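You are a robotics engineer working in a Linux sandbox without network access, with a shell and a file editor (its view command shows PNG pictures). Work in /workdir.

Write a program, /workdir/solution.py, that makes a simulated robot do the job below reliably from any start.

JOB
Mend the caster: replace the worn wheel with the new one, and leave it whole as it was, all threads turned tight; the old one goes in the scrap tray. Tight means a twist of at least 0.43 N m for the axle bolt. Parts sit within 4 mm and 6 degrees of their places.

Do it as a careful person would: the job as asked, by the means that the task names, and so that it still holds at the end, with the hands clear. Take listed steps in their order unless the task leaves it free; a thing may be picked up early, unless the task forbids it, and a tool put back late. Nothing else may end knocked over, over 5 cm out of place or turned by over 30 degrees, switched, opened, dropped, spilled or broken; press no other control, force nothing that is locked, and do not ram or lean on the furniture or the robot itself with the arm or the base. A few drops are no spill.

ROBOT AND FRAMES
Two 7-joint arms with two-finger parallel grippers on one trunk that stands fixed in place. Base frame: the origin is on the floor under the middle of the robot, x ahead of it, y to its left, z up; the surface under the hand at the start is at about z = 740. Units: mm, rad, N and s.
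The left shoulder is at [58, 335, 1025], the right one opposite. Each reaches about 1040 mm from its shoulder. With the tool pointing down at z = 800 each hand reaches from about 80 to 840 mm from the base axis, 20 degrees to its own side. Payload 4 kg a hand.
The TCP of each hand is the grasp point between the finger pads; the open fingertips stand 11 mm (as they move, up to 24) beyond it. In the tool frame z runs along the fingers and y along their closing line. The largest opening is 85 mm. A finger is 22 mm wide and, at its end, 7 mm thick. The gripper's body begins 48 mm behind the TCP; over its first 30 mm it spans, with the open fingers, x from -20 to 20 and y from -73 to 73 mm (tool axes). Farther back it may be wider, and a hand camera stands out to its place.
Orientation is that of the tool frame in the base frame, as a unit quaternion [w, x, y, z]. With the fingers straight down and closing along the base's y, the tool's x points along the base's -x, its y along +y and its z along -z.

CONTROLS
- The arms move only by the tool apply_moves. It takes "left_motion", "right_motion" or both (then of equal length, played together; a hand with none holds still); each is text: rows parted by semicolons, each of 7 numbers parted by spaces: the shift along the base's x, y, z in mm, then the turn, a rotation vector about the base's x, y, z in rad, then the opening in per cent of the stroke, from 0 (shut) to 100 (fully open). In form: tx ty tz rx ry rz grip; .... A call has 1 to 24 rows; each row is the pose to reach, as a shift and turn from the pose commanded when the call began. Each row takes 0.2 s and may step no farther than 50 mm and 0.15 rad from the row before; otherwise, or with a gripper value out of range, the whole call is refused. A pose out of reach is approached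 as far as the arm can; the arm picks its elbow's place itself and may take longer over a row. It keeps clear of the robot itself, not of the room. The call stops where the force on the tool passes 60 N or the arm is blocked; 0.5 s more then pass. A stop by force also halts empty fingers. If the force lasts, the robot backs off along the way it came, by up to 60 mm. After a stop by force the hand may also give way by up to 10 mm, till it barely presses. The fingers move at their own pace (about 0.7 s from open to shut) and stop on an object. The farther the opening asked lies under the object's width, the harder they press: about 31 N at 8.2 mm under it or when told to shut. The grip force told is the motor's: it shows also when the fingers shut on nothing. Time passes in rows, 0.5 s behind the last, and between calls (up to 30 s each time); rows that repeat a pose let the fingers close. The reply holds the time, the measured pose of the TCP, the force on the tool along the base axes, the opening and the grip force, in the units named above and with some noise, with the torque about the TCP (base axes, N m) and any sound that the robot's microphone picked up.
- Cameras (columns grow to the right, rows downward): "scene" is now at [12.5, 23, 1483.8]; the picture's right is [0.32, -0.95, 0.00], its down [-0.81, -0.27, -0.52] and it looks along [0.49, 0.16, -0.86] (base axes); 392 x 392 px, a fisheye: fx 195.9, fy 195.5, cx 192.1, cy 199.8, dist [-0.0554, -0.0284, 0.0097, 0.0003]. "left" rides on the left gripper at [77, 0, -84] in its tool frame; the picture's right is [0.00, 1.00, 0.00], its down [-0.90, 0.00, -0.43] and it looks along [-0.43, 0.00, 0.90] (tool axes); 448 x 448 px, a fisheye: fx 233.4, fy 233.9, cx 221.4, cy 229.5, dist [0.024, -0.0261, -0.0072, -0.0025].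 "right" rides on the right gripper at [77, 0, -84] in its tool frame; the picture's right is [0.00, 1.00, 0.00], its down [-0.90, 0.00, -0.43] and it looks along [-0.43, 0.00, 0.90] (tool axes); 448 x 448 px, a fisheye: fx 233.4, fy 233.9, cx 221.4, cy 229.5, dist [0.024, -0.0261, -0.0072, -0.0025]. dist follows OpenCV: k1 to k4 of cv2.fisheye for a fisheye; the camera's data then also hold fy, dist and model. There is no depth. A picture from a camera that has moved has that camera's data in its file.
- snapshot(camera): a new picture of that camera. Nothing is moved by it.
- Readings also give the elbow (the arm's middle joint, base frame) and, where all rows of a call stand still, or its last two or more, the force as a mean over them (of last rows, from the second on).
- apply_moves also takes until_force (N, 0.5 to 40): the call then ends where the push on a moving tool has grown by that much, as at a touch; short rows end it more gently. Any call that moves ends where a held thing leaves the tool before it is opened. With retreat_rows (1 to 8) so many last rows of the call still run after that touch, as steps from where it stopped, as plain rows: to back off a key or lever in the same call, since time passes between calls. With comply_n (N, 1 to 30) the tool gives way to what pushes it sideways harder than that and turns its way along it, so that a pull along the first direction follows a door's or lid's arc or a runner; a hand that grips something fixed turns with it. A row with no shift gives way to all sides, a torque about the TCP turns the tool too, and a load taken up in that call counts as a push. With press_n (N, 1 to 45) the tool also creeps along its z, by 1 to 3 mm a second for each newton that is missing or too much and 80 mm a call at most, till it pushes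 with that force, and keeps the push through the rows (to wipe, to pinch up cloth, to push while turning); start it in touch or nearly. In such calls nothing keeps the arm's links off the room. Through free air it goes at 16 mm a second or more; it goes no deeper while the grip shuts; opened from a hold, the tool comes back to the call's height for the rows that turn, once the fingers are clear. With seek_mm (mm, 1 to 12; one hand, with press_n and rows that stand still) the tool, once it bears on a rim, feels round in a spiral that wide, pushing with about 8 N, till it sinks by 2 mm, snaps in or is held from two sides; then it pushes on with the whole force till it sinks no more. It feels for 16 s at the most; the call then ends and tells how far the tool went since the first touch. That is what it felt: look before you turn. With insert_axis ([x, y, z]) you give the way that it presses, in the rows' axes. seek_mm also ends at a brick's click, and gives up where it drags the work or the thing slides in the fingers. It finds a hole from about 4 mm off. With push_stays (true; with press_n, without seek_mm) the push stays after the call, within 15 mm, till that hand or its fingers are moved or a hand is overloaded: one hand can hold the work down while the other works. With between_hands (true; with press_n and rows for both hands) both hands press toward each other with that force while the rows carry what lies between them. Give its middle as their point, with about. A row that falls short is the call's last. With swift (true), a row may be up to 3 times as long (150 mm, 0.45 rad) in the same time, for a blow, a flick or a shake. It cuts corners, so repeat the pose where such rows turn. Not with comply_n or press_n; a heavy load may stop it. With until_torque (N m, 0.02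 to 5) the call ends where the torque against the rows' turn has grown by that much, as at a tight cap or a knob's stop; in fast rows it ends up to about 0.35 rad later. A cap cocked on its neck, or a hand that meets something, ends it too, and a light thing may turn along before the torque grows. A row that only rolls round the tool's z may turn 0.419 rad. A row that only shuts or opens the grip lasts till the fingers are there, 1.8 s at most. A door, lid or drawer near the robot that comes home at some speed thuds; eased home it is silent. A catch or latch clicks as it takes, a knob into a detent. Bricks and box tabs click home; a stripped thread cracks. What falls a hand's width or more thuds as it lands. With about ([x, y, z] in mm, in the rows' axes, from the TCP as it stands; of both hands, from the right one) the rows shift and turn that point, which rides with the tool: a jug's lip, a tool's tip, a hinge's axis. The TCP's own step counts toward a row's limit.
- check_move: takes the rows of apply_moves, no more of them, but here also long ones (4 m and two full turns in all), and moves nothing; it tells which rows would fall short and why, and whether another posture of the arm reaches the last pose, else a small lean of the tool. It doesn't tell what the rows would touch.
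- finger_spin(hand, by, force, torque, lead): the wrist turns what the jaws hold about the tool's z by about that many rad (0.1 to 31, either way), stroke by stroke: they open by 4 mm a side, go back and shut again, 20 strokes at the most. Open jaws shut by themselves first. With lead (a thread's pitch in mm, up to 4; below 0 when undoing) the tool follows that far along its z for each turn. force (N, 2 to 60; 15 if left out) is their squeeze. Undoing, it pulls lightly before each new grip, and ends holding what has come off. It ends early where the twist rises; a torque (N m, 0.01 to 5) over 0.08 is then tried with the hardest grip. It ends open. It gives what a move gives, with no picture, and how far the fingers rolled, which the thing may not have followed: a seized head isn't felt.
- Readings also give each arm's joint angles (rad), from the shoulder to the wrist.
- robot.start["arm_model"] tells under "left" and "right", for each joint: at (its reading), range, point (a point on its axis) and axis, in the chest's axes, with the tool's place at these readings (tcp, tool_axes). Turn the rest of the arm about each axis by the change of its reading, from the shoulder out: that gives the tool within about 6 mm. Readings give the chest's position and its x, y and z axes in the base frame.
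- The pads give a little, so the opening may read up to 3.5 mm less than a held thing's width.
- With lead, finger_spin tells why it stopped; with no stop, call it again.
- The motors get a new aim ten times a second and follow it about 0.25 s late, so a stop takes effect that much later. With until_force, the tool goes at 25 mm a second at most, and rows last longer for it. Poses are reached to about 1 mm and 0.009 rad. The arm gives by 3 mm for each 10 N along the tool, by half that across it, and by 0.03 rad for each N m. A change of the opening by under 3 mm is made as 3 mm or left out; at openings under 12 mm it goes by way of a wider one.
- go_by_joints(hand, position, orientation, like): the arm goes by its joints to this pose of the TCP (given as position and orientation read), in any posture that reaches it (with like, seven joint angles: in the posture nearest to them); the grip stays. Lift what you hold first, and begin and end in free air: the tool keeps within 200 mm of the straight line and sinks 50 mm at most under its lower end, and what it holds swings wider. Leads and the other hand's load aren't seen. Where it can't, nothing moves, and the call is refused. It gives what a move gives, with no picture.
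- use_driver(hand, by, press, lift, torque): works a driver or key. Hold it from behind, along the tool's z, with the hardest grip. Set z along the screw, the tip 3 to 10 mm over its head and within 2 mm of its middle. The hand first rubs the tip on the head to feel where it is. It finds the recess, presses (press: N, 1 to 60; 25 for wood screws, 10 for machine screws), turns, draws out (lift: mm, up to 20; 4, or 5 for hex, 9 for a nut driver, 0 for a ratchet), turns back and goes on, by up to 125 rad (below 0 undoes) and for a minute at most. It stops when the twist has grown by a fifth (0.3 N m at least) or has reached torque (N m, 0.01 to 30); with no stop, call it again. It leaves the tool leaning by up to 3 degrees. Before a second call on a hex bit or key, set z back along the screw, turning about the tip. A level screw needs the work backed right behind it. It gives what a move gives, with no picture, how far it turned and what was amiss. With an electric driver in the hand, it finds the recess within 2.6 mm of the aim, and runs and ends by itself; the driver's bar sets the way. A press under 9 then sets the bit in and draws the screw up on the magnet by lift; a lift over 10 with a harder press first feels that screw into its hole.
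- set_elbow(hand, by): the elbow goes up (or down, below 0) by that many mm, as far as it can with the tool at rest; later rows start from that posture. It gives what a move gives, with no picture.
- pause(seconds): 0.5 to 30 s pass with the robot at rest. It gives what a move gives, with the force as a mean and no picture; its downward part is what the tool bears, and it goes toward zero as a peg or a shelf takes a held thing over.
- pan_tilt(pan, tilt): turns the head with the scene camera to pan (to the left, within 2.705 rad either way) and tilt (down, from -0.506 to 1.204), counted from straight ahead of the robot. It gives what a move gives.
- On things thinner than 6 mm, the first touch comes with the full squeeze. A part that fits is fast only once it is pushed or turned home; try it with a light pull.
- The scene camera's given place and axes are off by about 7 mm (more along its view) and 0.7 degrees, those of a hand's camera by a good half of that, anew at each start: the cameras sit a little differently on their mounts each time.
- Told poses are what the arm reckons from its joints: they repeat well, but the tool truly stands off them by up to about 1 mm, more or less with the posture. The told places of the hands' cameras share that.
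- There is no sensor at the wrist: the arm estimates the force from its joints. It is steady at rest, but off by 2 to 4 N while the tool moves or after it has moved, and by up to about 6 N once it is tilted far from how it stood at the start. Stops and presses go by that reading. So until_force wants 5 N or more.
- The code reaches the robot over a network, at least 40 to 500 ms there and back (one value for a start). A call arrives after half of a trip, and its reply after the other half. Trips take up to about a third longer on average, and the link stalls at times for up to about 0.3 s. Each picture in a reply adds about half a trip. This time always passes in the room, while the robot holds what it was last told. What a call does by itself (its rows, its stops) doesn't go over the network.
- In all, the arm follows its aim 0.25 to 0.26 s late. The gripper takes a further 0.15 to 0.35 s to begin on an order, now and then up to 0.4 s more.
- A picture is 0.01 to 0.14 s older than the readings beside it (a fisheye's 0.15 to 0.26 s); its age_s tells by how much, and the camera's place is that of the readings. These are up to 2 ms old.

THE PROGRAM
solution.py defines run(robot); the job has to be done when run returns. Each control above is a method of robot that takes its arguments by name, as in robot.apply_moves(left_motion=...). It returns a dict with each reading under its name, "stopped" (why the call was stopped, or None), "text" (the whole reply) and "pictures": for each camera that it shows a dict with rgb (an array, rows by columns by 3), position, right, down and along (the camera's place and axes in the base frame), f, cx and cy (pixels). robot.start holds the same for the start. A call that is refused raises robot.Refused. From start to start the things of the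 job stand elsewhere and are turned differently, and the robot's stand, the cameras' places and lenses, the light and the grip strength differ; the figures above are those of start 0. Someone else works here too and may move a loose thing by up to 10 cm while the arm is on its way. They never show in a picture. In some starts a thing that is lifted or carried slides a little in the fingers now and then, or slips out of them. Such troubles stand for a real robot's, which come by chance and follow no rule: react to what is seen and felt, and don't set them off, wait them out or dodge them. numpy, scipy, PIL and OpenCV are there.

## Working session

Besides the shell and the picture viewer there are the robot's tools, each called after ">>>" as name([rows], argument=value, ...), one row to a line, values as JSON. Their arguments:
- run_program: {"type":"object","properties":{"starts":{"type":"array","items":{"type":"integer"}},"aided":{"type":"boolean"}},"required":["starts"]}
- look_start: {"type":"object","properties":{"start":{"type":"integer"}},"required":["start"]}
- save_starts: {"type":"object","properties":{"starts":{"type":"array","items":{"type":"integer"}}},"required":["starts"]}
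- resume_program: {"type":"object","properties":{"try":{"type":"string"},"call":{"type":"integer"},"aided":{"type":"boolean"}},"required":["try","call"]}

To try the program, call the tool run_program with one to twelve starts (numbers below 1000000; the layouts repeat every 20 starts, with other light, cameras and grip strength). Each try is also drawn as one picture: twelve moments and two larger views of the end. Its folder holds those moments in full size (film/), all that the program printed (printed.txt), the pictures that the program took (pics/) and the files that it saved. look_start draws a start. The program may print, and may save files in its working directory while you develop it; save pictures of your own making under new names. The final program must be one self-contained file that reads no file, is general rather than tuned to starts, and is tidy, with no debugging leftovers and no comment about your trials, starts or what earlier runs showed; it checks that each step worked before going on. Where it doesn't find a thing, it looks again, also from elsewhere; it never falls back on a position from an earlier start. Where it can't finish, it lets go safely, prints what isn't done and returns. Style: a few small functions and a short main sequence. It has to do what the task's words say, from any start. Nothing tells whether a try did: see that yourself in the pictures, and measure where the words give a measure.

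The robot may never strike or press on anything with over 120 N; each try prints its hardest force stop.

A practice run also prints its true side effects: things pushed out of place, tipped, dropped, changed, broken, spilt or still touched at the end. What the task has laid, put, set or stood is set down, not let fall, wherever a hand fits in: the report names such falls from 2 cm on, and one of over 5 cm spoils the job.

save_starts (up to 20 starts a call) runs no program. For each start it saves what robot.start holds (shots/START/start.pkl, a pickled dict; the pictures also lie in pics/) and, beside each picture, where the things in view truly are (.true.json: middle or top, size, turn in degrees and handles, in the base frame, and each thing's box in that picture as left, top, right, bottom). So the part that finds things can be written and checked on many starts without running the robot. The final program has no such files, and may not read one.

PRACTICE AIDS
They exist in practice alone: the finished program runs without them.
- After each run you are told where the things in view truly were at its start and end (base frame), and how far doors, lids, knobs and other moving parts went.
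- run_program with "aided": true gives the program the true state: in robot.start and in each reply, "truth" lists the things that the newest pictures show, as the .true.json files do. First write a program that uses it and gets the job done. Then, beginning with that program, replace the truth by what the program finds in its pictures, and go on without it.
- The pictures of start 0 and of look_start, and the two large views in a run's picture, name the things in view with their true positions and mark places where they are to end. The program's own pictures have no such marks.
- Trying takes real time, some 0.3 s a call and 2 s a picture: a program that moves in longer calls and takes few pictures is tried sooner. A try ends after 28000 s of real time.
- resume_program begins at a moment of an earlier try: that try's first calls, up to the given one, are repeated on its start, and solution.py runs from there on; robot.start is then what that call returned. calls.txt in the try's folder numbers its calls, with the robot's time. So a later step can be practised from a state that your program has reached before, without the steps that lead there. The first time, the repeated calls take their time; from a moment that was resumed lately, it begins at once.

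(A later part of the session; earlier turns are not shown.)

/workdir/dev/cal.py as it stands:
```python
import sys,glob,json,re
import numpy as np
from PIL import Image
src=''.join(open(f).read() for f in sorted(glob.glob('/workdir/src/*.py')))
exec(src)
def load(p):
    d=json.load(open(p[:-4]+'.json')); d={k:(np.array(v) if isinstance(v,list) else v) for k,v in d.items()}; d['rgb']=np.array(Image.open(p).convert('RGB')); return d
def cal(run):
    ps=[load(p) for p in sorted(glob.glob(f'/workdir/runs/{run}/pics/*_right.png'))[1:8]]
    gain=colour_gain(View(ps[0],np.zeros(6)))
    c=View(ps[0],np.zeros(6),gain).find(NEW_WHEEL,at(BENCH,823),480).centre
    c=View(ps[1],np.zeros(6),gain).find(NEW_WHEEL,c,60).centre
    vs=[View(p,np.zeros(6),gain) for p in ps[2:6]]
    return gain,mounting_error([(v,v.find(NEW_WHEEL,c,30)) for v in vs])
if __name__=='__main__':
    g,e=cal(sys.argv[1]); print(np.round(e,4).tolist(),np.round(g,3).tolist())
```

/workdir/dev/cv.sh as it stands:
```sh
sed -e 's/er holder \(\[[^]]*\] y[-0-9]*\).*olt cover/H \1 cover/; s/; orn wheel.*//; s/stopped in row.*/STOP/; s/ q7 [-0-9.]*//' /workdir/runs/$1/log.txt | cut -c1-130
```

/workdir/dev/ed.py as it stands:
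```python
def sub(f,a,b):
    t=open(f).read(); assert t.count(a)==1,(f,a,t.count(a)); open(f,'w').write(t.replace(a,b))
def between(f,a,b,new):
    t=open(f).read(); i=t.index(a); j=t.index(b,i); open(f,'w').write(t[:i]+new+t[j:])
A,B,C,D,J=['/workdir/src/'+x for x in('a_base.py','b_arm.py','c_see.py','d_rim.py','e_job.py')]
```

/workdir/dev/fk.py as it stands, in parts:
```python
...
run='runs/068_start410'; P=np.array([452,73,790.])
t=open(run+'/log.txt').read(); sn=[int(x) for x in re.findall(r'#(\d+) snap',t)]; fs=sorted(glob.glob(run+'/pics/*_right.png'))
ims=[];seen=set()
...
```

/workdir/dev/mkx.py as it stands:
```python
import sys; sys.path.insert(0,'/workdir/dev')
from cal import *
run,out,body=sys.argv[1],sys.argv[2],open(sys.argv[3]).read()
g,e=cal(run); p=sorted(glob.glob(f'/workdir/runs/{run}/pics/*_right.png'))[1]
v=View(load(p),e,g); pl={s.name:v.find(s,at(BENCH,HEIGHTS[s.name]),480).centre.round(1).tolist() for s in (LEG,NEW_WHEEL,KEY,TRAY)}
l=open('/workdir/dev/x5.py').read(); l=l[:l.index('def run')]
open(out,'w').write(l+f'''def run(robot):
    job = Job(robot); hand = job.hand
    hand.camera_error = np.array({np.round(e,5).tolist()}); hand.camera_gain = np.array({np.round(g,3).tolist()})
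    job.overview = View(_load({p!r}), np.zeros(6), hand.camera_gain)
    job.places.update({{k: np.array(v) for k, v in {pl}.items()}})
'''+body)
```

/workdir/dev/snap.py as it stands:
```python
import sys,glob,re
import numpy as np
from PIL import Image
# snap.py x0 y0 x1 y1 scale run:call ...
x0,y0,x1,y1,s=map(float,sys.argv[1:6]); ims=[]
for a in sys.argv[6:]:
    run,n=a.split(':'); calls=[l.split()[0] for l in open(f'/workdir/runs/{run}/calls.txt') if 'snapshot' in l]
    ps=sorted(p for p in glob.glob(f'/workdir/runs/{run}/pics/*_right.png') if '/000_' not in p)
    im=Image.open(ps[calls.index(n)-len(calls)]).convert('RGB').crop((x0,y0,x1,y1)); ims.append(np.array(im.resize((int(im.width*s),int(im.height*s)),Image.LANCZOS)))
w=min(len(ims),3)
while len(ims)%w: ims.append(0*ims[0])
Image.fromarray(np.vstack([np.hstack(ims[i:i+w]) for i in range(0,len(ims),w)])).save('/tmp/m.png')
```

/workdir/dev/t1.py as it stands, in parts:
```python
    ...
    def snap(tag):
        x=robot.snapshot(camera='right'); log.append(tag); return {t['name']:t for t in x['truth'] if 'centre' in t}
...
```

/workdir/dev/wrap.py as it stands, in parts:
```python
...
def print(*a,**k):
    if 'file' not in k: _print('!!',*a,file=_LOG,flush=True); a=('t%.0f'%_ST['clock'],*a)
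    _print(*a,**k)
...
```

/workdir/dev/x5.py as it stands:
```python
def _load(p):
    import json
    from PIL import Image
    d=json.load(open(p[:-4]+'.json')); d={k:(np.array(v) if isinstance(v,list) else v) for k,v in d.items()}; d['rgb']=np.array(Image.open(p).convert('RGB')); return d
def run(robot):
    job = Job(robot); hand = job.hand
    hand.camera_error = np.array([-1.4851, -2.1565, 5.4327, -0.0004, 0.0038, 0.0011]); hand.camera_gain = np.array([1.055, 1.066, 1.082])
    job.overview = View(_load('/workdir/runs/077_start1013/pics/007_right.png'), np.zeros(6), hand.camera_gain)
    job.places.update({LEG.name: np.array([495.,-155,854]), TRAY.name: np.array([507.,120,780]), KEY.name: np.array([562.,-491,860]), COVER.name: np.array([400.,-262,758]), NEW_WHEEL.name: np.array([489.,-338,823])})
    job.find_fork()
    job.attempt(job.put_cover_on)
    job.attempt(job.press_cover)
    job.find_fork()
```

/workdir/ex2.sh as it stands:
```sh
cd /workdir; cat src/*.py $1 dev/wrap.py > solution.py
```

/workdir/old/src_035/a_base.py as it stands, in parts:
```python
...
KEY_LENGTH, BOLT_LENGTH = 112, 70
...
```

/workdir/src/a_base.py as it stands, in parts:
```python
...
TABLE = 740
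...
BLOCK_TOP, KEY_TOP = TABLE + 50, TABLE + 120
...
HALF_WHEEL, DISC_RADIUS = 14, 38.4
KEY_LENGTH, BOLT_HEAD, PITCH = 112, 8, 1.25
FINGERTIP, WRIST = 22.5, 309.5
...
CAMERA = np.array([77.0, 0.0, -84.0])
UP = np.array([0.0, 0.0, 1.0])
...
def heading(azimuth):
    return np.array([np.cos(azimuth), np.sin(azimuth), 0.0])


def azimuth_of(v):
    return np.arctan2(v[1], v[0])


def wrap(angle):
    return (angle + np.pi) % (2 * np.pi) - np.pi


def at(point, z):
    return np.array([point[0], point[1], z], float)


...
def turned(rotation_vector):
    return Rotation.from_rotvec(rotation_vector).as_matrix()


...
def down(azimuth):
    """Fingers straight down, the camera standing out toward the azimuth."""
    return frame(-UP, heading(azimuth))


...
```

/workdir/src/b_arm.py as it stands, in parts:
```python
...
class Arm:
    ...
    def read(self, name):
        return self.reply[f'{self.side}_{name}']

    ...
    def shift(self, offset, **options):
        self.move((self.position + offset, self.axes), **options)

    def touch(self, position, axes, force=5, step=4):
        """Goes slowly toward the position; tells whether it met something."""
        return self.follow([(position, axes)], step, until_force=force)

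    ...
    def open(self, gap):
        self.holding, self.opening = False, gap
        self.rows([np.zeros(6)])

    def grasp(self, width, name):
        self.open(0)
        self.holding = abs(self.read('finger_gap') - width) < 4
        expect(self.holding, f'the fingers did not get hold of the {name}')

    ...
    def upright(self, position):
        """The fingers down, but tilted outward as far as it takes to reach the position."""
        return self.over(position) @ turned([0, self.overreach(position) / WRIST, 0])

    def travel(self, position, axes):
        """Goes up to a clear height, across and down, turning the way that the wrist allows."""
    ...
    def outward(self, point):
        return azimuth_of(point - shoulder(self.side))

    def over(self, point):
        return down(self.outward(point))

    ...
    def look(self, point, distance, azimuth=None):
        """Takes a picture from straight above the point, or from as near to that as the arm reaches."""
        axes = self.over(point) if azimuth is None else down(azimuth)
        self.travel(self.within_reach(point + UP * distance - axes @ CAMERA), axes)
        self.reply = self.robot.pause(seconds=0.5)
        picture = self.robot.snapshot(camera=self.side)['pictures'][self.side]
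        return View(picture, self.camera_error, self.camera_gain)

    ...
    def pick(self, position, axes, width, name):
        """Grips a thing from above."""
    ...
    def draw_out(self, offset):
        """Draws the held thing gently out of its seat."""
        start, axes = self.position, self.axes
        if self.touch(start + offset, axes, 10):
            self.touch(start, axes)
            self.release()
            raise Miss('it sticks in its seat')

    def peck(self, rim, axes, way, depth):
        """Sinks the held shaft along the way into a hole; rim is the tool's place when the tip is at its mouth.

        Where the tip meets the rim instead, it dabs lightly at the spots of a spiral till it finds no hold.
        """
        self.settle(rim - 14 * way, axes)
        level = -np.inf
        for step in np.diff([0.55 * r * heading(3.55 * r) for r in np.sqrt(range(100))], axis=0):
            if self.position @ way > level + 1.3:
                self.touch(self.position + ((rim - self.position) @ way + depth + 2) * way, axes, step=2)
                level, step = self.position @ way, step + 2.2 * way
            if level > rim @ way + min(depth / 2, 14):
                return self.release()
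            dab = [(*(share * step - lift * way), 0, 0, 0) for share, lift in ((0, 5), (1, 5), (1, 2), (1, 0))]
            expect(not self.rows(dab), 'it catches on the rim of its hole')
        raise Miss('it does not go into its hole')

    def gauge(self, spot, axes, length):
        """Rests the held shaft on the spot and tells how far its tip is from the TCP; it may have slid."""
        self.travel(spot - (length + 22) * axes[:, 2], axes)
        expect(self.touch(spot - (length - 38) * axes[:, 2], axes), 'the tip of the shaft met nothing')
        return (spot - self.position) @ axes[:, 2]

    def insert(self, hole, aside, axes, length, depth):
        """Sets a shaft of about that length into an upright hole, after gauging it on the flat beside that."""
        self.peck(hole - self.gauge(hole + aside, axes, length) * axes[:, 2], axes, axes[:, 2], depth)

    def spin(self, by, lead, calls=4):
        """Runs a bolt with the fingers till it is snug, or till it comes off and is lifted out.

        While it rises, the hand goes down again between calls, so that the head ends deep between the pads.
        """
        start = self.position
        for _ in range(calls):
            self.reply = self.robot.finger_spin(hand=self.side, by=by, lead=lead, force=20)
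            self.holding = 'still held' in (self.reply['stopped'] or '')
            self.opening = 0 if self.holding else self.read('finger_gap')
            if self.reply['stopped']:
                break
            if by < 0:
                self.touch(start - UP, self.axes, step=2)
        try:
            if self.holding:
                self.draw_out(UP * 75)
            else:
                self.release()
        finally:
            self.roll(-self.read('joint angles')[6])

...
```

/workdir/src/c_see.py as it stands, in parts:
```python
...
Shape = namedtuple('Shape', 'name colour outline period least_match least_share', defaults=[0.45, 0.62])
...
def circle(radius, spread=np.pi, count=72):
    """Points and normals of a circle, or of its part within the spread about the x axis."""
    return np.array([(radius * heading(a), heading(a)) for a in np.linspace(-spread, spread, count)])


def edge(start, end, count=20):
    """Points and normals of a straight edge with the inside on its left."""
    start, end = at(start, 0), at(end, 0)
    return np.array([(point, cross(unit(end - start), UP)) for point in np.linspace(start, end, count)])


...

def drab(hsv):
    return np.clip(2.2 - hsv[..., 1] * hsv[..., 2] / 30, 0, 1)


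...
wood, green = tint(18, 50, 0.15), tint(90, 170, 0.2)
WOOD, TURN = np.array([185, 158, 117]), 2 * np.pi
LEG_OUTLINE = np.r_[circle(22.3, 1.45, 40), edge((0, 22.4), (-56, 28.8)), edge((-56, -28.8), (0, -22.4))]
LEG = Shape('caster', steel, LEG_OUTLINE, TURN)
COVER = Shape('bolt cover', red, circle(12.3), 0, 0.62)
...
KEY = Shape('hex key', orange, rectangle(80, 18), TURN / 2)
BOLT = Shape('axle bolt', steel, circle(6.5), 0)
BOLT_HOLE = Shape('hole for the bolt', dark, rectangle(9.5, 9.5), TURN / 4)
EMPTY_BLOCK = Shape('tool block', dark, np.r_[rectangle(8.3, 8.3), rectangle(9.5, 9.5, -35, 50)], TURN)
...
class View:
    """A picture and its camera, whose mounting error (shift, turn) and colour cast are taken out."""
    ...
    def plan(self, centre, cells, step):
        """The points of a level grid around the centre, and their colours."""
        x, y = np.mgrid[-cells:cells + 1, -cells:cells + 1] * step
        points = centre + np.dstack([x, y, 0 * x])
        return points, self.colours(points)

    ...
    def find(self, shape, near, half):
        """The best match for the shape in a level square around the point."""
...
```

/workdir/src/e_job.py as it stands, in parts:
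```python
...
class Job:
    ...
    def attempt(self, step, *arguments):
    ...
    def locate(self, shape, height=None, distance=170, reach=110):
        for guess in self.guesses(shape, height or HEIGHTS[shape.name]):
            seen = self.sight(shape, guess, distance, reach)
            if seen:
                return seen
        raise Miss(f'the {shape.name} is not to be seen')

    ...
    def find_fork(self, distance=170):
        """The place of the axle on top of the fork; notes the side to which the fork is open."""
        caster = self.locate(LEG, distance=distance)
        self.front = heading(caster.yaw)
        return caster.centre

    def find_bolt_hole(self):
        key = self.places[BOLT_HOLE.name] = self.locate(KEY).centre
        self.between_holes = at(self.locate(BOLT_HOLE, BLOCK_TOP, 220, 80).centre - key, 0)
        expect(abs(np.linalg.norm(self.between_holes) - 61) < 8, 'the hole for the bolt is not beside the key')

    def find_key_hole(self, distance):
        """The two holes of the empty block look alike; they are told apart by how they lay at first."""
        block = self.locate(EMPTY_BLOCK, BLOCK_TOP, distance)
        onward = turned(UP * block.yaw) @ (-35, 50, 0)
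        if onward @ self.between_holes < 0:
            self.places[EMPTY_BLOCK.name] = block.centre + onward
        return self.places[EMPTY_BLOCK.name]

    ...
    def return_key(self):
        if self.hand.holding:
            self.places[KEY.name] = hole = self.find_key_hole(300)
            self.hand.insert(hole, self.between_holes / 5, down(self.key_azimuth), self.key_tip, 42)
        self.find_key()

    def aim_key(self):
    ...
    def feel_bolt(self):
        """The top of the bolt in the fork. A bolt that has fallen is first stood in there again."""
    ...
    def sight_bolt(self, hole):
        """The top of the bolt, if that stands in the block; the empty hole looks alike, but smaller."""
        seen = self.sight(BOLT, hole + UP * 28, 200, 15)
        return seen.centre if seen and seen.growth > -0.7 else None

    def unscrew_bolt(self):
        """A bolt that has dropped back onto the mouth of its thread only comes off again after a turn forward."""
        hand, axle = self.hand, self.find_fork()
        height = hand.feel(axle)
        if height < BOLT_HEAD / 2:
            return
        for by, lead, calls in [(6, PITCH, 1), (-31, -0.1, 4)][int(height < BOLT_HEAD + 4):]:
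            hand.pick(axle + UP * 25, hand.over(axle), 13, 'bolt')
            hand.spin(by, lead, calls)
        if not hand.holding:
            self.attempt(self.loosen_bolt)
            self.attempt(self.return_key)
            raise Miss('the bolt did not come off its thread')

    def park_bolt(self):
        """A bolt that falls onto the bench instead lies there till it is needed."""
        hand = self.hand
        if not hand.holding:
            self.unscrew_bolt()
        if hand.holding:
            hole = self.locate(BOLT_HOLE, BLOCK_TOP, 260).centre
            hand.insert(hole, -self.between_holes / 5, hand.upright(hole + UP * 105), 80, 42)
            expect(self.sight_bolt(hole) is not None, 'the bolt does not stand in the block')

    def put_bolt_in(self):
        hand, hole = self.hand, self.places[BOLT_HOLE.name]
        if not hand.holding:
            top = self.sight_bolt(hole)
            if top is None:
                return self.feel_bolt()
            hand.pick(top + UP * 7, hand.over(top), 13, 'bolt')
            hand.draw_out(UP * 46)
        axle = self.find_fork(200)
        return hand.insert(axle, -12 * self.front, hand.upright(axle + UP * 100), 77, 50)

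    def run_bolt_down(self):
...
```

```bash
cd /workdir && sed -e 's/stopped in row.*/STOP/; s/ tz.*q7 [-0-9.]*//' runs/092_start4000/log.txt | cut -c1-110 | grep -v "snap *$" | head -60
```

```text
  #1 550 r  [385.6 25.4 969.7] F[1 -1 0]   
  #3 snap er holder [491 82 799] y-90 t0; new wheel [437 83 826] y-48 t0; ead guard [437 83 834] y-67 t0; axle
    see caster [436.4 82.9 854.0] y179 g0.4 m0.91 s1.00
  #4 snap er holder [491 82 799] y-90 t0; new wheel [437 83 826] y-48 t0; ead guard [437 83 834] y-67 t0; axle
       start bolt in tool [-0.6 -0.2 50.9] tilt 3 yaw 92.0
  #5 553 r  [448.3 83.1 953.0] F[3 -1 -1]   
  #6 555 r  [448.5 83.7 938.8] F[1 -1 2] {'until_force': 5} STOP
  #7 snap er holder [491 82 799] y-90 t0; new wheel [437 83 826] y-48 t0; ead guard [437 83 834] y-67 t0; axle
       gauged 84.8 bolt in tool [-0.8  0.  49.8] tilt 3 yaw 92.0
  #8 556 r  [436.5 82.1 952.4] F[1 -3 -1]   
  #9 snap er holder [491 82 799] y-90 t0; new wheel [437 83 826] y-48 t0; ead guard [437 83 834] y-67 t0; axle
       call 1 bolt in tool [-0.3 -0.4 50.4] tilt 3 yaw 92.0
  #10 557 r  [437.0 83.4 953.7] F[-0 -3 -1]   
  #11 snap er holder [491 82 799] y-90 t0; new wheel [437 83 826] y-48 t0; ead guard [437 83 834] y-67 t0; axl
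       call 2 bolt in tool [-0.8 -0.5 50.7] tilt 3 yaw 92.0
  #12 560 r  [436.8 83.0 938.8] F[2 -1 0] {'until_force': 5} STOP
  #13 snap er holder [491 82 799] y-90 t0; new wheel [437 83 826] y-48 t0; ead guard [437 83 834] y-67 t0; axl
       call 3 bolt in tool [-1.1  0.  50.8] tilt 3 yaw 92.0
  #14 562 r  [436.0 83.6 938.6] F[-0 -2 3]   
  #15 snap er holder [491 82 799] y-90 t0; new wheel [437 83 826] y-48 t0; ead guard [437 83 834] y-67 t0; axl
       call 4 bolt in tool [-1.  -0.4 50.6] tilt 3 yaw 92.0
  #16 564 r  [436.4 82.6 938.8] F[-0 -2 1]   
  #17 snap er holder [491 82 799] y-90 t0; new wheel [437 83 826] y-48 t0; ead guard [437 83 834] y-67 t0; axl
       call 5 bolt in tool [-1.3 -0.7 50.8] tilt 3 yaw 92.0
  #18 566 r  [437.6 83.1 936.4] F[2 -0 -0]   
  #19 snap er holder [491 82 799] y-90 t0; new wheel [437 83 826] y-48 t0; ead guard [437 83 834] y-67 t0; axl
       call 6 bolt in tool [-1.2  0.2 50.4] tilt 3 yaw 92.0
  #20 571 r  [437.0 82.8 888.3] F[0 -2 -2] {'until_force': 5}  
  #21 572 r  [437.2 82.8 887.1] F[1 -2 -2] {'until_force': 5}  
  #22 574 r  [437.3 82.9 887.1] F[1 -2 -1]   
  #23 574 r  [437.2 82.5 926.8] F[1 -0 1]   
!! end
```

```bash
cd /workdir && for r in 4000:239:427 4002:241:387; do IFS=: read a b c <<<"$r"; awk -v b=$b -v c=$c '$1>=b && $1<=c {if(p) printf "%s:%.1f ", ($2-p>1.9||$2-p<1.2)?$1:"", $2-p; p=$2}' runs/091_start$a/calls.txt | sed 's/ :1\.[2-9]/./g'; echo; done; cat > /tmp/b.py <<'E'
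    r = robot.snapshot(camera='right')
    for t in r.get('truth', []):
        if t['name'] in ('axle bolt',): print('bolt in tool', np.round((np.array(t['centre']) - hand.position) @ hand.axes, 1), t['centre'], 'tilt', t['tilt'], 'hand', hand.position, hand.read('contact_force'), hand.read('finger_gap'))
E
python dev/mkx.py 091_start4000 dev/x9.py /tmp/b.py && sh ex2.sh dev/x9.py
```

```text
:1.8. 242:0.9 243:2.6.................................................................................................... 344:1.0.. 347:0.1. 349:2.1 350:1.0 351:0.9 352:2.6................................................................... 420:2.0. 422:2.9. 424:0.8.. 427:0.1 
242:2.1 243:2.7.. 246:2.8.................................. 281:1.9..................................................................... 351:0.5 352:2.9 353:2.8 354:1.2. 356:3.0.................. 375:2.1.... 380:2.2. 382:2.8. 384:1.9 385:2.5. 387:0.5 
```

>>> resume_program(try="runs/091_start4000", call=250, aided=true)

```text
start 4000: the program ran to its end; ended at 566 s after 1 calls; force stops 0; side effects: caster bolt is still touched; picture: runs/093_start4000/film.png
truly, at the start (base frame, mm): caster holder middle [491.0, 82.0, 799.0], turned -90.0 degrees; new wheel middle [459.0, -175.0, 809.0], turned -93.0 degrees; thread guard middle [436.0, 83.0, 834.0], turned -90.0 degrees; bolt cover middle [436.0, 83.0, 863.0], turned -90.0 degrees; worn wheel middle [436.0, 83.0, 826.0], turned -90.0 degrees; scrap tray top [460.0, 330.0, 744.0], turned -90.0 degrees; scrap tray middle [460.0, 330.0, 760.0], turned -90.0 degrees; wheel stand middle [459.0, -175.0, 770.0], turned -93.0 degrees; hex key middle [517.0, -359.0, 804.0], turned -65.0 degrees; leaflet middle [759.0, 26.0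, 873.0], turned -98.0 degrees
truly, at the end (base frame, mm): caster holder middle [491.0, 82.0, 799.0], turned -90.0 degrees; new wheel middle [437.0, 83.0, 826.0], turned -48.0 degrees; thread guard middle [437.0, 83.0, 834.0], turned -67.0 degrees; axle bolt middle [433.0, 82.0, 889.0], turned 92.0 degrees; bolt cover middle [564.0, -80.0, 749.0], turned -124.0 degrees; worn wheel middle [455.0, 313.0, 758.0], turned -56.0 degrees; scrap tray top [460.0, 330.0, 744.0], turned -90.0 degrees; scrap tray middle [460.0, 330.0, 760.0], turned -90.0 degrees; wheel stand middle [459.0, -175.0, 770.0], turned -93.0 degrees; leaflet middle [759.0, 26.0, 873.0], turned -98.0 degrees
t0 bolt in tool [-1.5 -1.  49.4] [433.0, 82.0, 889.0] tilt 4 hand [434.7  82.5 938.4] [1.1, -2.8, 3.1] 12.8
t0 end
```

```bash
cd /workdir && python - <<'E'
import glob,re
for f in sorted(glob.glob('runs/08[01]_*/log.txt')+glob.glob('runs/078_*/log.txt')):
    t=open(f).read()
    if '== put_bolt_in' not in t: continue
    s=t[t.index('== put_bolt_in'):]; s=s[:s.index('== run_bolt')] if '== run_bolt' in s else s
    L=s.split('\n'); z=[re.search(r'r +\[(\S+) (\S+) (\S+)\]',l) for l in L]
    stops=[float(m.group(3))-854 for l,m in zip(L,z) if m and "'until_force': 5} stopped" in l]
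    grip=[float(m.group(3)) for l,m in zip(L,z) if m and "'until_force': 8}" in l]
    b=re.findall(r'axle bolt (\[[^]]*\]) y\S+ t(\d+)',s)
    print(f[5:-8],'n',len(L),'grip',grip[:1],'touch',[round(x,1) for x in stops[:3]],[(x[0].split()[2][:-1],x[1]) for x in b[:3]])
E
```

```text
078_start2002 n 21 grip [824.7] touch [] [('783', '0'), ('927', '0')]
078_start2003 n 21 grip [824.7] touch [] [('783', '0'), ('928', '1')]
078_start2004 n 20 grip [824.8] touch [] [('783', '0'), ('962', '1')]
078_start2005 n 61 grip [825.5] touch [23.6, -90.4, 36.5] [('783', '0'), ('745', '87'), ('745', '87')]
078_start2006 n 22 grip [825.0] touch [] [('783', '0'), ('928', '1')]
078_start2007 n 22 grip [825.8] touch [] [('783', '0'), ('926', '1')]
078_start2008 n 21 grip [824.4] touch [] [('783', '0'), ('928', '0')]
078_start2010 n 21 grip [825.3] touch [] [('783', '0'), ('928', '1')]
078_start2011 n 19 grip [824.6] touch [] [('783', '0'), ('929', '1')]
078_start2013 n 20 grip [825.1] touch [] [('783', '0'), ('928', '0')]
080_start2009 n 20 grip [825.1] touch [43.3] [('783', '0'), ('961', '0')]
081_start1013 n 22 grip [825.4] touch [77.0] [('783', '0'), ('927', '0')]
081_start200 n 21 grip [825.9] touch [77.6] [('783', '0'), ('927', '1')]
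081_start2004 n 21 grip [824.4] touch [76.6] [('783', '0'), ('927', '0')]
081_start2009 n 21 grip [824.8] touch [76.7] [('783', '0'), ('927', '1')]
081_start2012 n 21 grip [825.2] touch [76.5] [('783', '0'), ('928', '1')]
081_start3003 n 23 grip [825.5] touch [76.8] [('783', '0'), ('927', '0')]
081_start3005 n 23 grip [824.9] touch [77.8, 38.8] [('783', '0'), ('926', '1')]
081_start3007 n 20 grip [824.9] touch [78.1] [('783', '0'), ('926', '0')]
081_start3011 n 21 grip [824.7] touch [77.2] [('783', '0'), ('927', '1')]
081_start410 n 21 grip [824.9] touch [76.1] [('783', '0'), ('929', '1')]
```

```bash
cd /workdir && cat > dev/tip.py <<'E'
import sys; sys.path.insert(0,'/workdir/dev')
from cal import *
def pale(hsv): return np.clip(1.6 - hsv[..., 1] / 0.2, 0, 1)
TIP = Shape('tip', pale, np.r_[circle(3.5, 1.5, 14), edge((0, 3.5), (-16, 3.9)), edge((-16, -3.9), (0, -3.5))], TURN)
def measure(run,call,L):
    calls=[l.split()[0] for l in open(f'/workdir/runs/{run}/calls.txt') if 'snapshot' in l]
    ps=sorted(p for p in glob.glob(f'/workdir/runs/{run}/pics/*_right.png') if '/000_' not in p)
    p=load(ps[calls.index(str(call))-len(calls)]); g,e=cal(run); v=View(p,e,g)
    told=np.array([p['right'],p['down'],p['along']]).T
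    c,s=0.9018,0.4322
    axes=told@np.array([[0,-c,-s],[1,0,0],[0,-s,c]]).T; pos=p['position']-axes@CAMERA
    r=v.find(TIP,pos+axes[:,2]*L,18); hsv=v.plan(pos+axes[:,2]*L,14,1)[1]
    return run,np.round((r.centre-pos)@axes,1),'yaw %.0f g%.1f m%.2f s%.2f wood %.2f'%(np.degrees(wrap(r.yaw-azimuth_of(axes[:,0]))),r.growth,r.match,r.share,(wood(hsv)>.5).mean())
if __name__=='__main__':
  for f in sorted(glob.glob('/workdir/runs/081_*/log.txt')+glob.glob('/workdir/runs/078_*/log.txt')):
    t=open(f).read()
    if '== put_bolt_in' not in t: continue
    s=t[t.index('== put_bolt_in'):]; n=re.findall(r'#(\d+) snap',s)[1]
    print(*measure(f.split('/')[-2],n,77))
  print(*measure('091_start4000',239,84.8)); print(*measure('091_start4000',347,84));print(*measure('091_start4002',241,84))
E
python dev/tip.py
```

```text
078_start2002 [-1.  -0.7 77. ] yaw 1 g0.9 m0.94 s0.91 wood 0.81
078_start2003 [-1.3 -0.  77. ] yaw -3 g0.8 m1.00 s1.00 wood 0.82
078_start2004 [-21.7  -1.3  76.9] yaw 52 g0.7 m0.58 s0.43 wood 0.99
078_start2005 [-20.2 -14.2  77.1] yaw -6 g0.1 m0.40 s0.48 wood 1.00
078_start2006 [-1.1 -0.4 77. ] yaw -2 g0.8 m0.93 s0.98 wood 0.82
078_start2007 [-1.5 -0.3 77. ] yaw -2 g0.7 m1.00 s1.00 wood 0.83
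078_start2008 [-1.1 -0.7 77. ] yaw 3 g0.9 m0.70 s0.70 wood 0.75
078_start2010 [-1.5 -0.1 77. ] yaw 2 g0.7 m1.00 s1.00 wood 0.82
078_start2011 [-1.1  1.2 77. ] yaw 1 g0.7 m1.00 s1.00 wood 0.79
078_start2013 [-1.9  0.2 77. ] yaw 1 g0.4 m1.00 s1.00 wood 0.86
081_start1013 [-1.5  0.6 77. ] yaw 3 g0.5 m1.00 s1.00 wood 0.84
081_start200 [-0.1  0.3 77. ] yaw 0 g0.6 m1.00 s1.00 wood 0.81
081_start2004 [-1.1 -0.3 77. ] yaw -2 g0.9 m1.00 s1.00 wood 0.80
081_start2009 [-0.4  0.1 77. ] yaw -2 g0.7 m0.99 s1.00 wood 0.81
081_start2012 [-2.5 -0.2 77. ] yaw -2 g0.9 m1.00 s1.00 wood 0.83
081_start3003 [-1.3 -0.4 77. ] yaw 1 g0.7 m1.00 s1.00 wood 0.82
081_start3005 [-0.1 -0.7 77. ] yaw 0 g0.6 m1.00 s1.00 wood 0.84
081_start3007 [-2.  -0.1 77. ] yaw 2 g0.8 m1.00 s1.00 wood 0.82
081_start3011 [-0.3  1.6 77. ] yaw -3 g0.8 m1.00 s1.00 wood 0.78
081_start410 [-1.7  0.6 77. ] yaw -3 g1.1 m0.99 s1.00 wood 0.80
091_start4000 [-3.3 -1.2 84.8] yaw 2 g0.6 m1.00 s1.00 wood 0.84
091_start4000 [-10.5  -0.8  84. ] yaw 1 g0.6 m1.00 s1.00 wood 0.91
091_start4002 [-5.4 -2.4 84. ] yaw 3 g0.9 m0.80 s0.80 wood 0.86
```

```bash
cd /workdir && cat > /tmp/e.py <<'E'
import sys; sys.path.insert(0,'/workdir/dev')
from ed import *
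sub(A,"KEY_LENGTH, BOLT_HEAD, PITCH = 112, 8, 1.25","KEY_LENGTH, BOLT_LENGTH, BOLT_HEAD, PITCH = 112, 70, 8, 1.25")
sub(C,'''def drab(hsv):''','''def pale(hsv):
    return np.clip(1.6 - hsv[..., 1] / 0.2, 0, 1)


def drab(hsv):''')
sub(C,"LEG = Shape(","TIP_OUTLINE = np.r_[circle(3.5, 1.5, 14), edge((0, 3.5), (-16, 3.9)), edge((-16, -3.9), (0, -3.5))]\nLEG = Shape(")
sub(C,"BOLT_HOLE = Shape(","BOLT_TIP = Shape('tip of the bolt', pale, TIP_OUTLINE - [(1.2, 0, 0), (0, 0, 0)], TURN, 0.65)\nBOLT_HOLE = Shape(")
sub(B,"def peck(self, rim, axes, way, depth):","def peck(self, rim, axes, way, depth, dabs=100):")
sub(B,"np.sqrt(range(100))","np.sqrt(range(dabs))")
between(B,"    def insert(self,","    def spin(","")
sub(J,'''            self.places[KEY.name] = hole = self.find_key_hole(300)
            self.hand.insert(hole, self.between_holes / 5, down(self.key_azimuth), self.key_tip, 42)
''','''            self.places[KEY.name] = hole = self.find_key_hole(300)
            length = self.hand.gauge(hole + self.between_holes / 5, down(self.key_azimuth), self.key_tip)
            self.hand.peck(hole + UP * length, down(self.key_azimuth), -UP, 42)
''')
sub(J,'''    def unscrew_bolt(self):''','''    def sight_tip(self):
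        """The tip of the held bolt in the tool frame, seen against the bare bench beside the cover; None if unclear."""
        hand, spot = self.hand, self.places[COVER.name]
        view = hand.look(at(spot, TABLE) + 145 * heading(hand.outward(spot)), 310)
        seen = view.find(BOLT_TIP, hand.position + 78 * hand.axes[:, 2], 20)
        return (seen.centre - hand.position) @ hand.axes if seen.match > BOLT_TIP.least_match else None

    def set_bolt(self, hole, aside, seen, depth):
        """Sets the bolt into a hole. It may have slid askew; its tip lies on the line of sight, as far out as gauged."""
        hand, axes = self.hand, self.hand.upright(hole + UP * 105)
        if seen is None:
            tip = UP * hand.gauge(hole + aside, axes, 78)
        else:
            length = hand.gauge(hole + aside - axes @ at(seen, 0), axes, seen[2])
            tip = CAMERA + (seen - CAMERA) * (length - CAMERA[2]) / (seen[2] - CAMERA[2])
        straight = axes @ turned([0, -tip[0] / (BOLT_LENGTH - BOLT_HEAD / 2), 0])
        hand.peck(hole - straight @ tip, straight, axes[:, 2], depth, dabs=25)

    def unscrew_bolt(self):''')
sub(J,'''            hole = self.locate(BOLT_HOLE, BLOCK_TOP, 260).centre
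            hand.insert(hole, -self.between_holes / 5, hand.upright(hole + UP * 105), 80, 42)
''','''            tip, hole = self.sight_tip(), self.locate(BOLT_HOLE, BLOCK_TOP, 260).centre
            self.set_bolt(hole, -self.between_holes / 5, tip, 42)
''')
sub(J,'''        axle = self.find_fork(200)
        return hand.insert(axle, -12 * self.front, hand.upright(axle + UP * 100), 77, 50)
''','''        tip, axle = self.sight_tip(), self.find_fork(200)
        return self.set_bolt(axle, -12 * self.front, tip, 50)
''')
E
python /tmp/e.py; awk 'length>120' src/*.py; cat > /tmp/b.py <<'E'
    hand.opening = 0; hand.holding = True
    job.places[COVER.name] = np.array([564., -80, 740]); job.places[BOLT_HOLE.name] = None
    job.attempt(job.put_bolt_in); job.find_fork()
E
python dev/mkx.py 091_start4000 dev/x9.py /tmp/b.py && sh ex2.sh dev/x9.py
```

```text
        """Sets the bolt into a hole. It may have slid askew; its tip lies on the line of sight, as far out as gauged."""
```

>>> resume_program(try="runs/091_start4000", call=347, aided=true)

```text
start 4000: the program ran to its end; ended at 786 s after 53 calls; force stops 0; side effects: none; picture: runs/094_start4000/film.png
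truly, at the start (base frame, mm): caster holder middle [491.0, 82.0, 799.0], turned -90.0 degrees; new wheel middle [459.0, -175.0, 809.0], turned -93.0 degrees; thread guard middle [436.0, 83.0, 834.0], turned -90.0 degrees; bolt cover middle [436.0, 83.0, 863.0], turned -90.0 degrees; worn wheel middle [436.0, 83.0, 826.0], turned -90.0 degrees; scrap tray top [460.0, 330.0, 744.0], turned -90.0 degrees; scrap tray middle [460.0, 330.0, 760.0], turned -90.0 degrees; wheel stand middle [459.0, -175.0, 770.0], turned -93.0 degrees; hex key middle [517.0, -359.0, 804.0], turned -65.0 degrees; leaflet middle [759.0, 26.0, 873.0], turned -98.0 degrees
truly, at the end (base frame, mm): caster holder middle [491.0, 82.0, 799.0], turned -90.0 degrees; new wheel middle [437.0, 83.0, 826.0], turned -48.0 degrees; thread guard middle [436.0, 83.0, 834.0], turned -68.0 degrees; axle bolt middle [436.0, 83.0, 832.0], turned 97.0 degrees; bolt cover middle [564.0, -80.0, 749.0], turned -124.0 degrees; worn wheel middle [455.0, 313.0, 758.0], turned -56.0 degrees; scrap tray top [460.0, 330.0, 744.0], turned -90.0 degrees; wheel stand middle [459.0, -175.0, 770.0], turned -93.0 degrees; scrap tray middle [460.0, 330.0, 760.0], turned -90.0 degrees; leaflet middle [759.0, 26.0, 873.0], turned -98.0 degrees; hex key middle [516.0, -361.0, 804.0], turned -65.0 degrees; tool block middle [531.0, -341.0, 765.0], turned -65.0 degrees
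t758 put_bolt_in: it does not go into its hole
t786 end
```

```bash
cd /workdir && cat > dev/bl.sh <<'E'
sed -e 's/stopped in row.*/STOP/; s/ tz.*q7 [-0-9.]*//; s/snap.*\(axle bolt [^;]*\).*/\1/' /workdir/runs/$1/log.txt | cut -c1-100
E
sh dev/bl.sh 094_start4000 | head -40
```

```text
== put_bolt_in 0
  #1 710 r  [624.8 -49.4 965.5] F[0 -2 -1]   
  #3 axle bolt [622 -50 918] y68 t5
    see tip of the bolt [621.4 -49.7 888.0] y28 g0.5 m1.00 s1.00
  #4 713 r  [385.1 24.9 970.1] F[2 -2 0]   
  #6 axle bolt [384 24 922] y89 t4
    see caster [436.5 82.9 854.0] y179 g0.4 m0.91 s1.00
  #7 717 r  [452.3 84.7 954.6] F[2 -0 -1]   
  #8 719 r  [450.6 84.4 936.5] F[2 -2 0] {'until_force': 5} STOP
  #9 720 r  [436.2 81.5 950.0] F[3 -2 -3]   
  #10 722 r  [437.2 82.1 938.4] F[-0 -1 -0] {'until_force': 5} STOP
  #11 723 r  [436.3 81.7 936.5] F[-1 -0 0]   
  #12 725 r  [436.3 81.7 936.2] F[-1 -1 1] {'until_force': 5} STOP
  #13 726 r  [437.2 81.5 936.3] F[-1 -1 4]   
  #14 728 r  [437.5 82.2 936.1] F[-0 -3 2]   
  #15 729 r  [437.8 82.9 936.0] F[-1 -5 3]   
  #16 730 r  [436.6 83.4 936.3] F[-1 -3 3]   
  #17 732 r  [435.4 83.1 936.1] F[-0 -3 3]   
  #18 734 r  [435.5 82.0 936.0] F[1 -5 4]   
  #19 735 r  [435.1 81.2 936.1] F[0 -4 4]   
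  #20 736 r  [436.2 80.1 936.1] F[0 -2 3]   
  #21 738 r  [437.0 80.4 935.7] F[2 -2 4]   
  #22 739 r  [438.0 80.8 936.1] F[-0 -2 3]   
  #23 741 r  [438.2 81.6 936.1] F[-1 -3 3]   
  #24 742 r  [438.4 82.7 936.1] F[-2 -3 4]   
  #25 744 r  [438.6 83.5 935.9] F[0 -2 3]   
  #26 745 r  [437.7 84.3 936.1] F[1 -3 1]   
  #27 747 r  [436.8 84.4 935.9] F[1 -4 1]   
  #28 748 r  [435.6 84.3 935.8] F[3 -3 2]   
  #29 750 r  [434.9 83.5 935.7] F[2 -2 2]   
  #30 751 r  [434.7 82.3 935.6] F[1 -2 2]   
  #31 753 r  [434.4 81.3 935.7] F[2 -4 3]   
  #32 754 r  [434.7 80.8 935.6] F[2 -4 4]   
  #33 756 r  [435.7 79.9 935.7] F[2 -4 2]   
  #34 757 r  [436.1 79.3 935.7] F[2 -2 4]   
  #35 758 r  [437.5 78.9 935.7] F[2 -2 4]   
!! put_bolt_in: it does not go into its hole
  #36 760 r  [435.3 76.8 974.3] F[0 -1 -2]   
  #37 762 r  [625.1 -50.5 965.5] F[1 -4 -2]   
  #39 axle bolt [624 -51 918] y66 t2
```

```bash
cd /workdir && sh dev/bl.sh 094_start4000 | sed -n '41,60p'; cat > /tmp/b.py <<'E'
    hand.opening = 0; hand.holding = True
    def tell():
        robot.pause(seconds=0.5); r = robot.snapshot(camera='right')
        for t in r.get('truth', []):
            if t['name'] in ('axle bolt',): print('bolt in tool', np.round((np.array(t['centre']) - hand.position) @ hand.axes, 1), t['centre'], 'tilt', t['tilt'], 'hand', hand.position, hand.axes[:, 2].round(3))
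    tell(); hand.shift(UP * 6); tell(); hand.shift(-12 * heading(hand.outward(hand.position))); tell()
E
python dev/mkx.py 091_start4000 dev/x9.py /tmp/b.py && sh ex2.sh dev/x9.py
```

```text
    see tip of the bolt [625.1 -50.3 887.4] y26 g0.4 m1.00 s1.00
  #40 766 r  [384.7 26.3 970.0] F[1 -2 -1]   
  #42 axle bolt [384 26 923] y88 t2
    see caster [436.5 82.9 854.0] y179 g0.5 m0.91 s1.00
  #43 769 r  [448.0 83.1 954.5] F[1 -2 0]   
  #44 771 r  [448.8 82.9 935.8] F[2 -3 -2] {'until_force': 5} STOP
  #45 772 r  [435.4 82.4 949.5] F[2 -4 -2]   
  #46 773 r  [436.8 82.8 950.1] F[2 -3 -1]   
  #47 778 r  [436.1 82.4 902.9] F[2 -2 1] {'until_force': 5}  
  #48 781 r  [436.2 82.5 883.4] F[1 -3 -1] {'until_force': 5}  
  #49 782 r  [436.1 82.6 883.6] F[1 -3 -1]   
  #50 783 r  [435.6 82.4 924.2] F[2 -3 -0]   
  #51 785 r  [384.4 25.7 939.2] F[2 -3 -2]   
  #53 axle bolt [436 83 832] y97 t0
    see caster [436.6 82.8 854.0] y179 g0.3 m0.87 s1.00
!! end
```

>>> resume_program(try="runs/094_start4000", call=359, aided=true)

```text
start 4000: the program ran to its end; ended at 731 s after 3 calls; force stops 0; side effects: none; picture: runs/095_start4000/film.png
truly, at the start (base frame, mm): caster holder middle [491.0, 82.0, 799.0], turned -90.0 degrees; new wheel middle [459.0, -175.0, 809.0], turned -93.0 degrees; thread guard middle [436.0, 83.0, 834.0], turned -90.0 degrees; bolt cover middle [436.0, 83.0, 863.0], turned -90.0 degrees; worn wheel middle [436.0, 83.0, 826.0], turned -90.0 degrees; scrap tray top [460.0, 330.0, 744.0], turned -90.0 degrees; scrap tray middle [460.0, 330.0, 760.0], turned -90.0 degrees; wheel stand middle [459.0, -175.0, 770.0], turned -93.0 degrees; hex key middle [517.0, -359.0, 804.0], turned -65.0 degrees; leaflet middle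 [759.0, 26.0, 873.0], turned -98.0 degrees
truly, at the end (base frame, mm): caster holder middle [491.0, 82.0, 799.0], turned -90.0 degrees; new wheel middle [437.0, 83.0, 826.0], turned -48.0 degrees; thread guard middle [437.0, 83.0, 834.0], turned -67.0 degrees; axle bolt middle [628.0, -12.0, 745.0], turned 17.0 degrees; bolt cover middle [564.0, -80.0, 749.0], turned -124.0 degrees; worn wheel middle [455.0, 313.0, 758.0], turned -56.0 degrees; scrap tray top [460.0, 330.0, 744.0], turned -90.0 degrees; scrap tray middle [460.0, 330.0, 760.0], turned -90.0 degrees; wheel stand middle [459.0, -175.0, 770.0], turned -93.0 degrees; leaflet middle [760.0, 26.0, 873.0], turned -98.0 degrees; tool block middle [531.0, -341.0, 765.0], turned -65.0 degrees
t729 bolt in tool [ 51.8 205.4 136.6] [628.0, -12.0, 745.0] tilt 87 hand [435.1  81.1 877.9] [ 0.045  0.051 -0.998]
t730 n.py", line 167, in follow
    if self.rows([step_between(path[first], pose) for pose in path[first + 1:first + 25]], **options):
       ~~~~~~~~~^^^^^^^^^^^^^^^^^^^^^^^^^^^^^^^^^^^^^^^^^^^^^^^^^^^^^^^^^^^^^^^^^^^^^^^^^^^^^^^^^^^^^
  File "solution.py", line 152, in rows
    expect(self.holding, 'it slipped out of the fingers')
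    ~~~~~~^^^^^^^^^^^^^^^^^^^^^^^^^^^^^^^^^^^^^^^^^^^^^^^
  File "solution.py", line 40, in expect
    raise Miss(message)
<run_path>.Miss: it slipped out of the fingers

t730 end
```

```bash
cd /workdir && python dev/snap.py 190 190 255 265 6 095_start4000:361 095_start4000:364 095_start4000:367
```

```text
Traceback (most recent call last):
  File "/workdir/dev/snap.py", line 9, in <module>
    im=Image.open(ps[calls.index(n)-len(calls)]).convert('RGB').crop((x0,y0,x1,y1)); ims.append(np.array(im.resize((int(im.width*s),int(im.height*s)),Image.LANCZOS)))
                     ~~~~~~~~~~~^^^
ValueError: '364' is not in list
```

View /tmp/m.png

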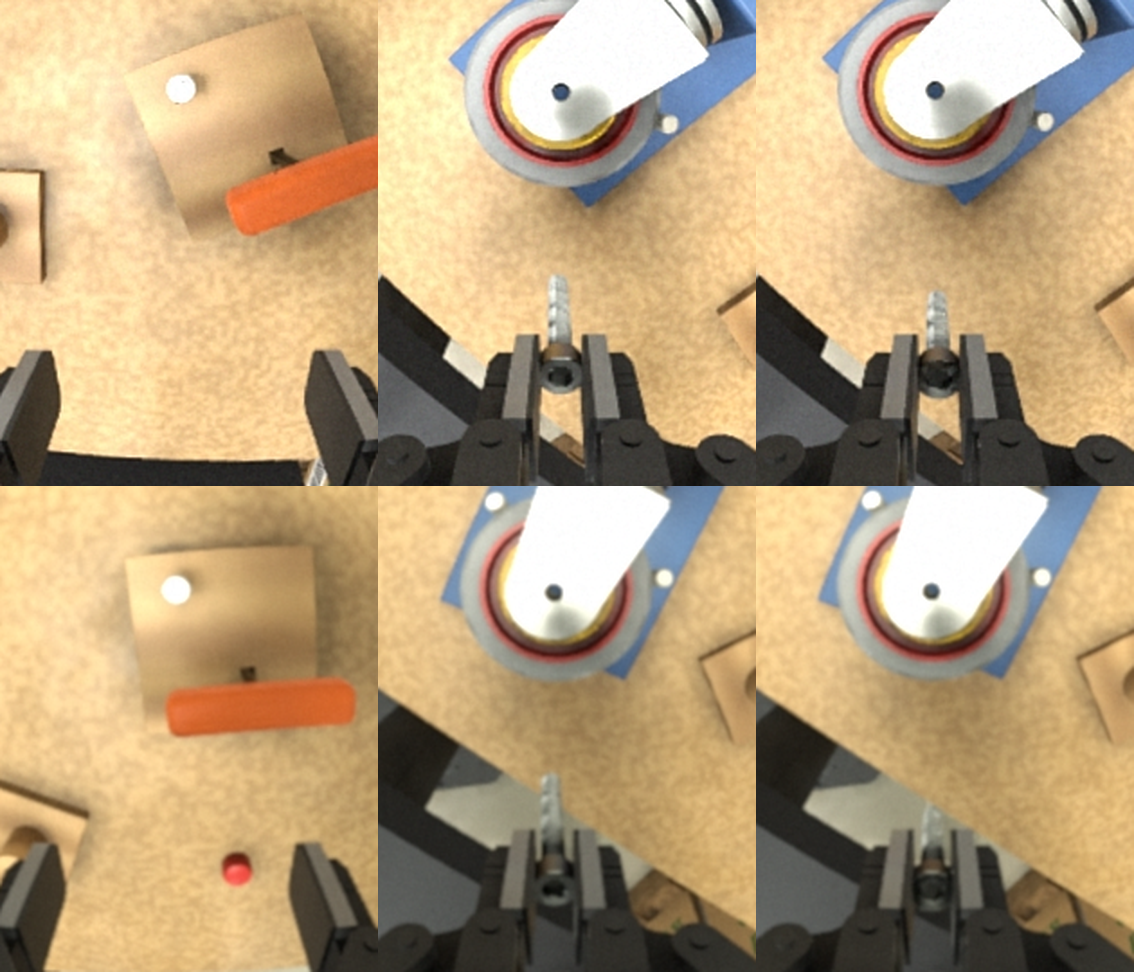

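```bash
cd /workdir && cat > /tmp/e.py <<'E'
import sys; sys.path.insert(0,'/workdir/dev')
from ed import *
sub(J,'''        """Sets the bolt into a hole. It may have slid askew; its tip lies on the line of sight, as far out as gauged."""''','''        """Sets the bolt upright into a hole, however it has slid: its tip is on the line of sight, as far as gauged."""''')
sub(J,"hand.pick(top + UP * 7, hand.over(top), 13, 'bolt')","hand.pick(top + UP * 2, hand.over(top), 13, 'bolt')")
sub(J,"self.set_bolt(axle, -12 * self.front, tip, 50)","self.set_bolt(axle, -12 * self.front, tip, 44)")
E
python /tmp/e.py; awk 'length>120' src/*.py; grep -n snapshot runs/091_start4001/calls.txt | awk '{printf "%s@%d ", $1, $2}' | sed 's/[0-9]*://g' | cut -d' ' -f30-; cat > /tmp/b.py <<'E'
    job.places[COVER.name] = np.array([560., -60, 740]); job.find_bolt_hole()
    hole = job.places[BOLT_HOLE.name]
    for dx, tilt, dz in ((0, 0, 2), (0, 0.07, 10), (6, -0.1, 2), (-5, 0.15, 6), (0, -0.07, 10)):
        top = job.sight_bolt(hole)
        axes = hand.over(top) @ turned([0, tilt, 0])
        hand.pick(top - UP * 4 - axes @ (dx, 0, dz + 4), axes, 13, 'bolt'); hand.draw_out(UP * 46)
        n = _ST['n']; job.attempt(job.put_bolt_in); a = _ST['n'] - n
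        top = job.feel_bolt()
        axes = hand.over(top) @ turned([0, tilt / 2, 0])
        hand.pick(top + UP * 13 - axes @ (dx, 0, 0), axes, 13, 'bolt'); hand.draw_out(UP * 70)
        n = _ST['n']; job.attempt(job.park_bolt)
        print(dx, tilt, dz, 'calls', a, _ST['n'] - n, 'top', top[2].round(1))
E
python dev/mkx.py 091_start4001 dev/x9.py /tmp/b.py && sh ex2.sh dev/x9.py
```

```text
198@469 201@473 210@489 220@507 239@704 249@723 272@753 282@774 285@777 288@780 295@792 303@808 306@811 
```

```bash
cd /workdir && sed -i 's/; job.find_bolt_hole()/; job.places[BOLT_HOLE.name] = np.array([534., -322, 790]); job.between_holes = np.array([60., 11.6, 0])/; s/\[560., -60, 740\]/[600., -150, 740]/' /tmp/b.py && python dev/mkx.py 091_start4001 dev/x9.py /tmp/b.py && sh ex2.sh dev/x9.py
```

```text
(no output)
```

>>> resume_program(try="runs/091_start4001", call=201, aided=true)

```text
start 4001: the program ran to its end; ended at 531 s after 35 calls; force stops 0; side effects: none; picture: runs/096_start4001/film.png
truly, at the start (base frame, mm): caster holder middle [416.0, 11.0, 799.0], turned -92.0 degrees; new wheel middle [485.0, -185.0, 809.0], turned -89.0 degrees; thread guard middle [361.0, 13.0, 834.0], turned -92.0 degrees; bolt cover middle [361.0, 13.0, 863.0], turned -92.0 degrees; worn wheel middle [361.0, 13.0, 826.0], turned -92.0 degrees; scrap tray top [460.0, 280.0, 744.0], turned -90.0 degrees; hex key middle [474.0, -333.0, 804.0], turned -114.0 degrees; wheel stand middle [485.0, -185.0, 770.0], turned -89.0 degrees; tool block middle [496.0, -332.0, 765.0], turned -114.0 degrees; scrap tray middle [460.0, 280.0, 760.0], turned -90.0 degrees; leaflet middle [719.0, -10.0, 873.0], turned -73.0 degrees
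truly, at the end (base frame, mm): caster holder middle [415.0, 11.0, 799.0], turned -92.0 degrees; new wheel middle [362.0, 13.0, 826.0], turned -59.0 degrees; thread guard middle [361.0, 14.0, 834.0], turned -75.0 degrees; axle bolt middle [360.0, 13.0, 832.0], turned 90.0 degrees; bolt cover middle [337.0, -157.0, 749.0], turned -109.0 degrees; worn wheel middle [455.0, 269.0, 758.0], turned -52.0 degrees; scrap tray top [460.0, 280.0, 744.0], turned -90.0 degrees; wheel stand middle [485.0, -185.0, 770.0], turned -89.0 degrees; scrap tray middle [460.0, 280.0, 760.0], turned -90.0 degrees; leaflet middle [719.0, -10.0, 873.0], turned -73.0 degrees; hex key middle [474.0, -333.0, 804.0], turned -114.0 degrees; tool block middle [496.0, -332.0, 765.0], turned -114.0 degrees
t531 Traceback (most recent call last):
  File "solution.py", line 1241, in run
    try: _run(_Robot(robot))
         ~~~~^^^^^^^^^^^^^^^
  File "solution.py", line 1198, in run
    hand.pick(top + UP * 13 - axes @ (dx, 0, 0), axes, 13, 'bolt'); hand.draw_out(UP * 70)
                                                                    ~~~~~~~~~~~~~^^^^^^^^^
  File "solution.py", line 284, in draw_out
    raise Miss('it sticks in its seat')
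<run_path>.Miss: it sticks in its seat

t531 end
```

```bash
cd /workdir && cat > /tmp/b.py <<'E'
    job.places[COVER.name] = np.array([337., -157, 740]); job.places[BOLT_HOLE.name] = np.array([534., -322, 790]); job.between_holes = np.array([60., 11.6, 0])
    for dx, tilt, dz in ((0, 0.07, 10), (6, -0.1, 2), (-5, 0.15, 6), (0, -0.07, 10), (0, 0, -4)):
        top = job.sight_bolt(job.places[BOLT_HOLE.name])
        axes = hand.over(top) @ turned([0, tilt, 0])
        grip = top - UP * 4 - axes @ (dx, 0, dz + 4)
        hand.open(31); hand.travel(grip + UP * 35, axes); hand.touch(grip, axes); hand.grasp(13, 'bolt'); hand.draw_out(UP * 46)
        n = _ST['n']; job.attempt(job.put_bolt_in); a = _ST['n'] - n
        top = job.feel_bolt()
        n = _ST['n']; job.attempt(job.park_bolt)
        print(dx, tilt, dz, 'calls', a, _ST['n'] - n, 'top', top[2].round(1))
E
python dev/mkx.py 091_start4001 dev/x9.py /tmp/b.py && sh ex2.sh dev/x9.py; sh dev/bl.sh 096_start4001 | sed -n '/== put_bolt/,$p' | head -14
```

```text
== put_bolt_in 489
  #9 492 r  [664.1 -127.8 965.7] F[-1 0 -2]   
  #11 axle bolt [665 -128 928] y65 t1
    see tip of the bolt [662.5 -128.4 887.7] y21 g0.9 m0.99 s1.00
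  #12 496 r  [310.4 -43.0 969.5] F[-1 1 -2]   
  #14 axle bolt [311 -43 931] y95 t1
    see caster [361.0 14.2 854.0] y178 g0.7 m0.86 s0.95
  #15 499 r  [374.3 15.9 954.5] F[0 0 0]   
  #16 502 r  [374.4 14.9 926.4] F[-2 1 2] {'until_force': 5} STOP
  #17 503 r  [361.8 14.5 940.2] F[-2 0 0]   
  #18 508 r  [361.5 14.2 892.5] F[-0 1 -2] {'until_force': 5}  
  #19 510 r  [361.4 14.2 880.3] F[-3 0 -0] {'until_force': 5}  
  #20 512 r  [361.4 14.2 880.4] F[-3 0 0]   
  #21 512 r  [362.0 14.6 920.6] F[0 1 0]   
```

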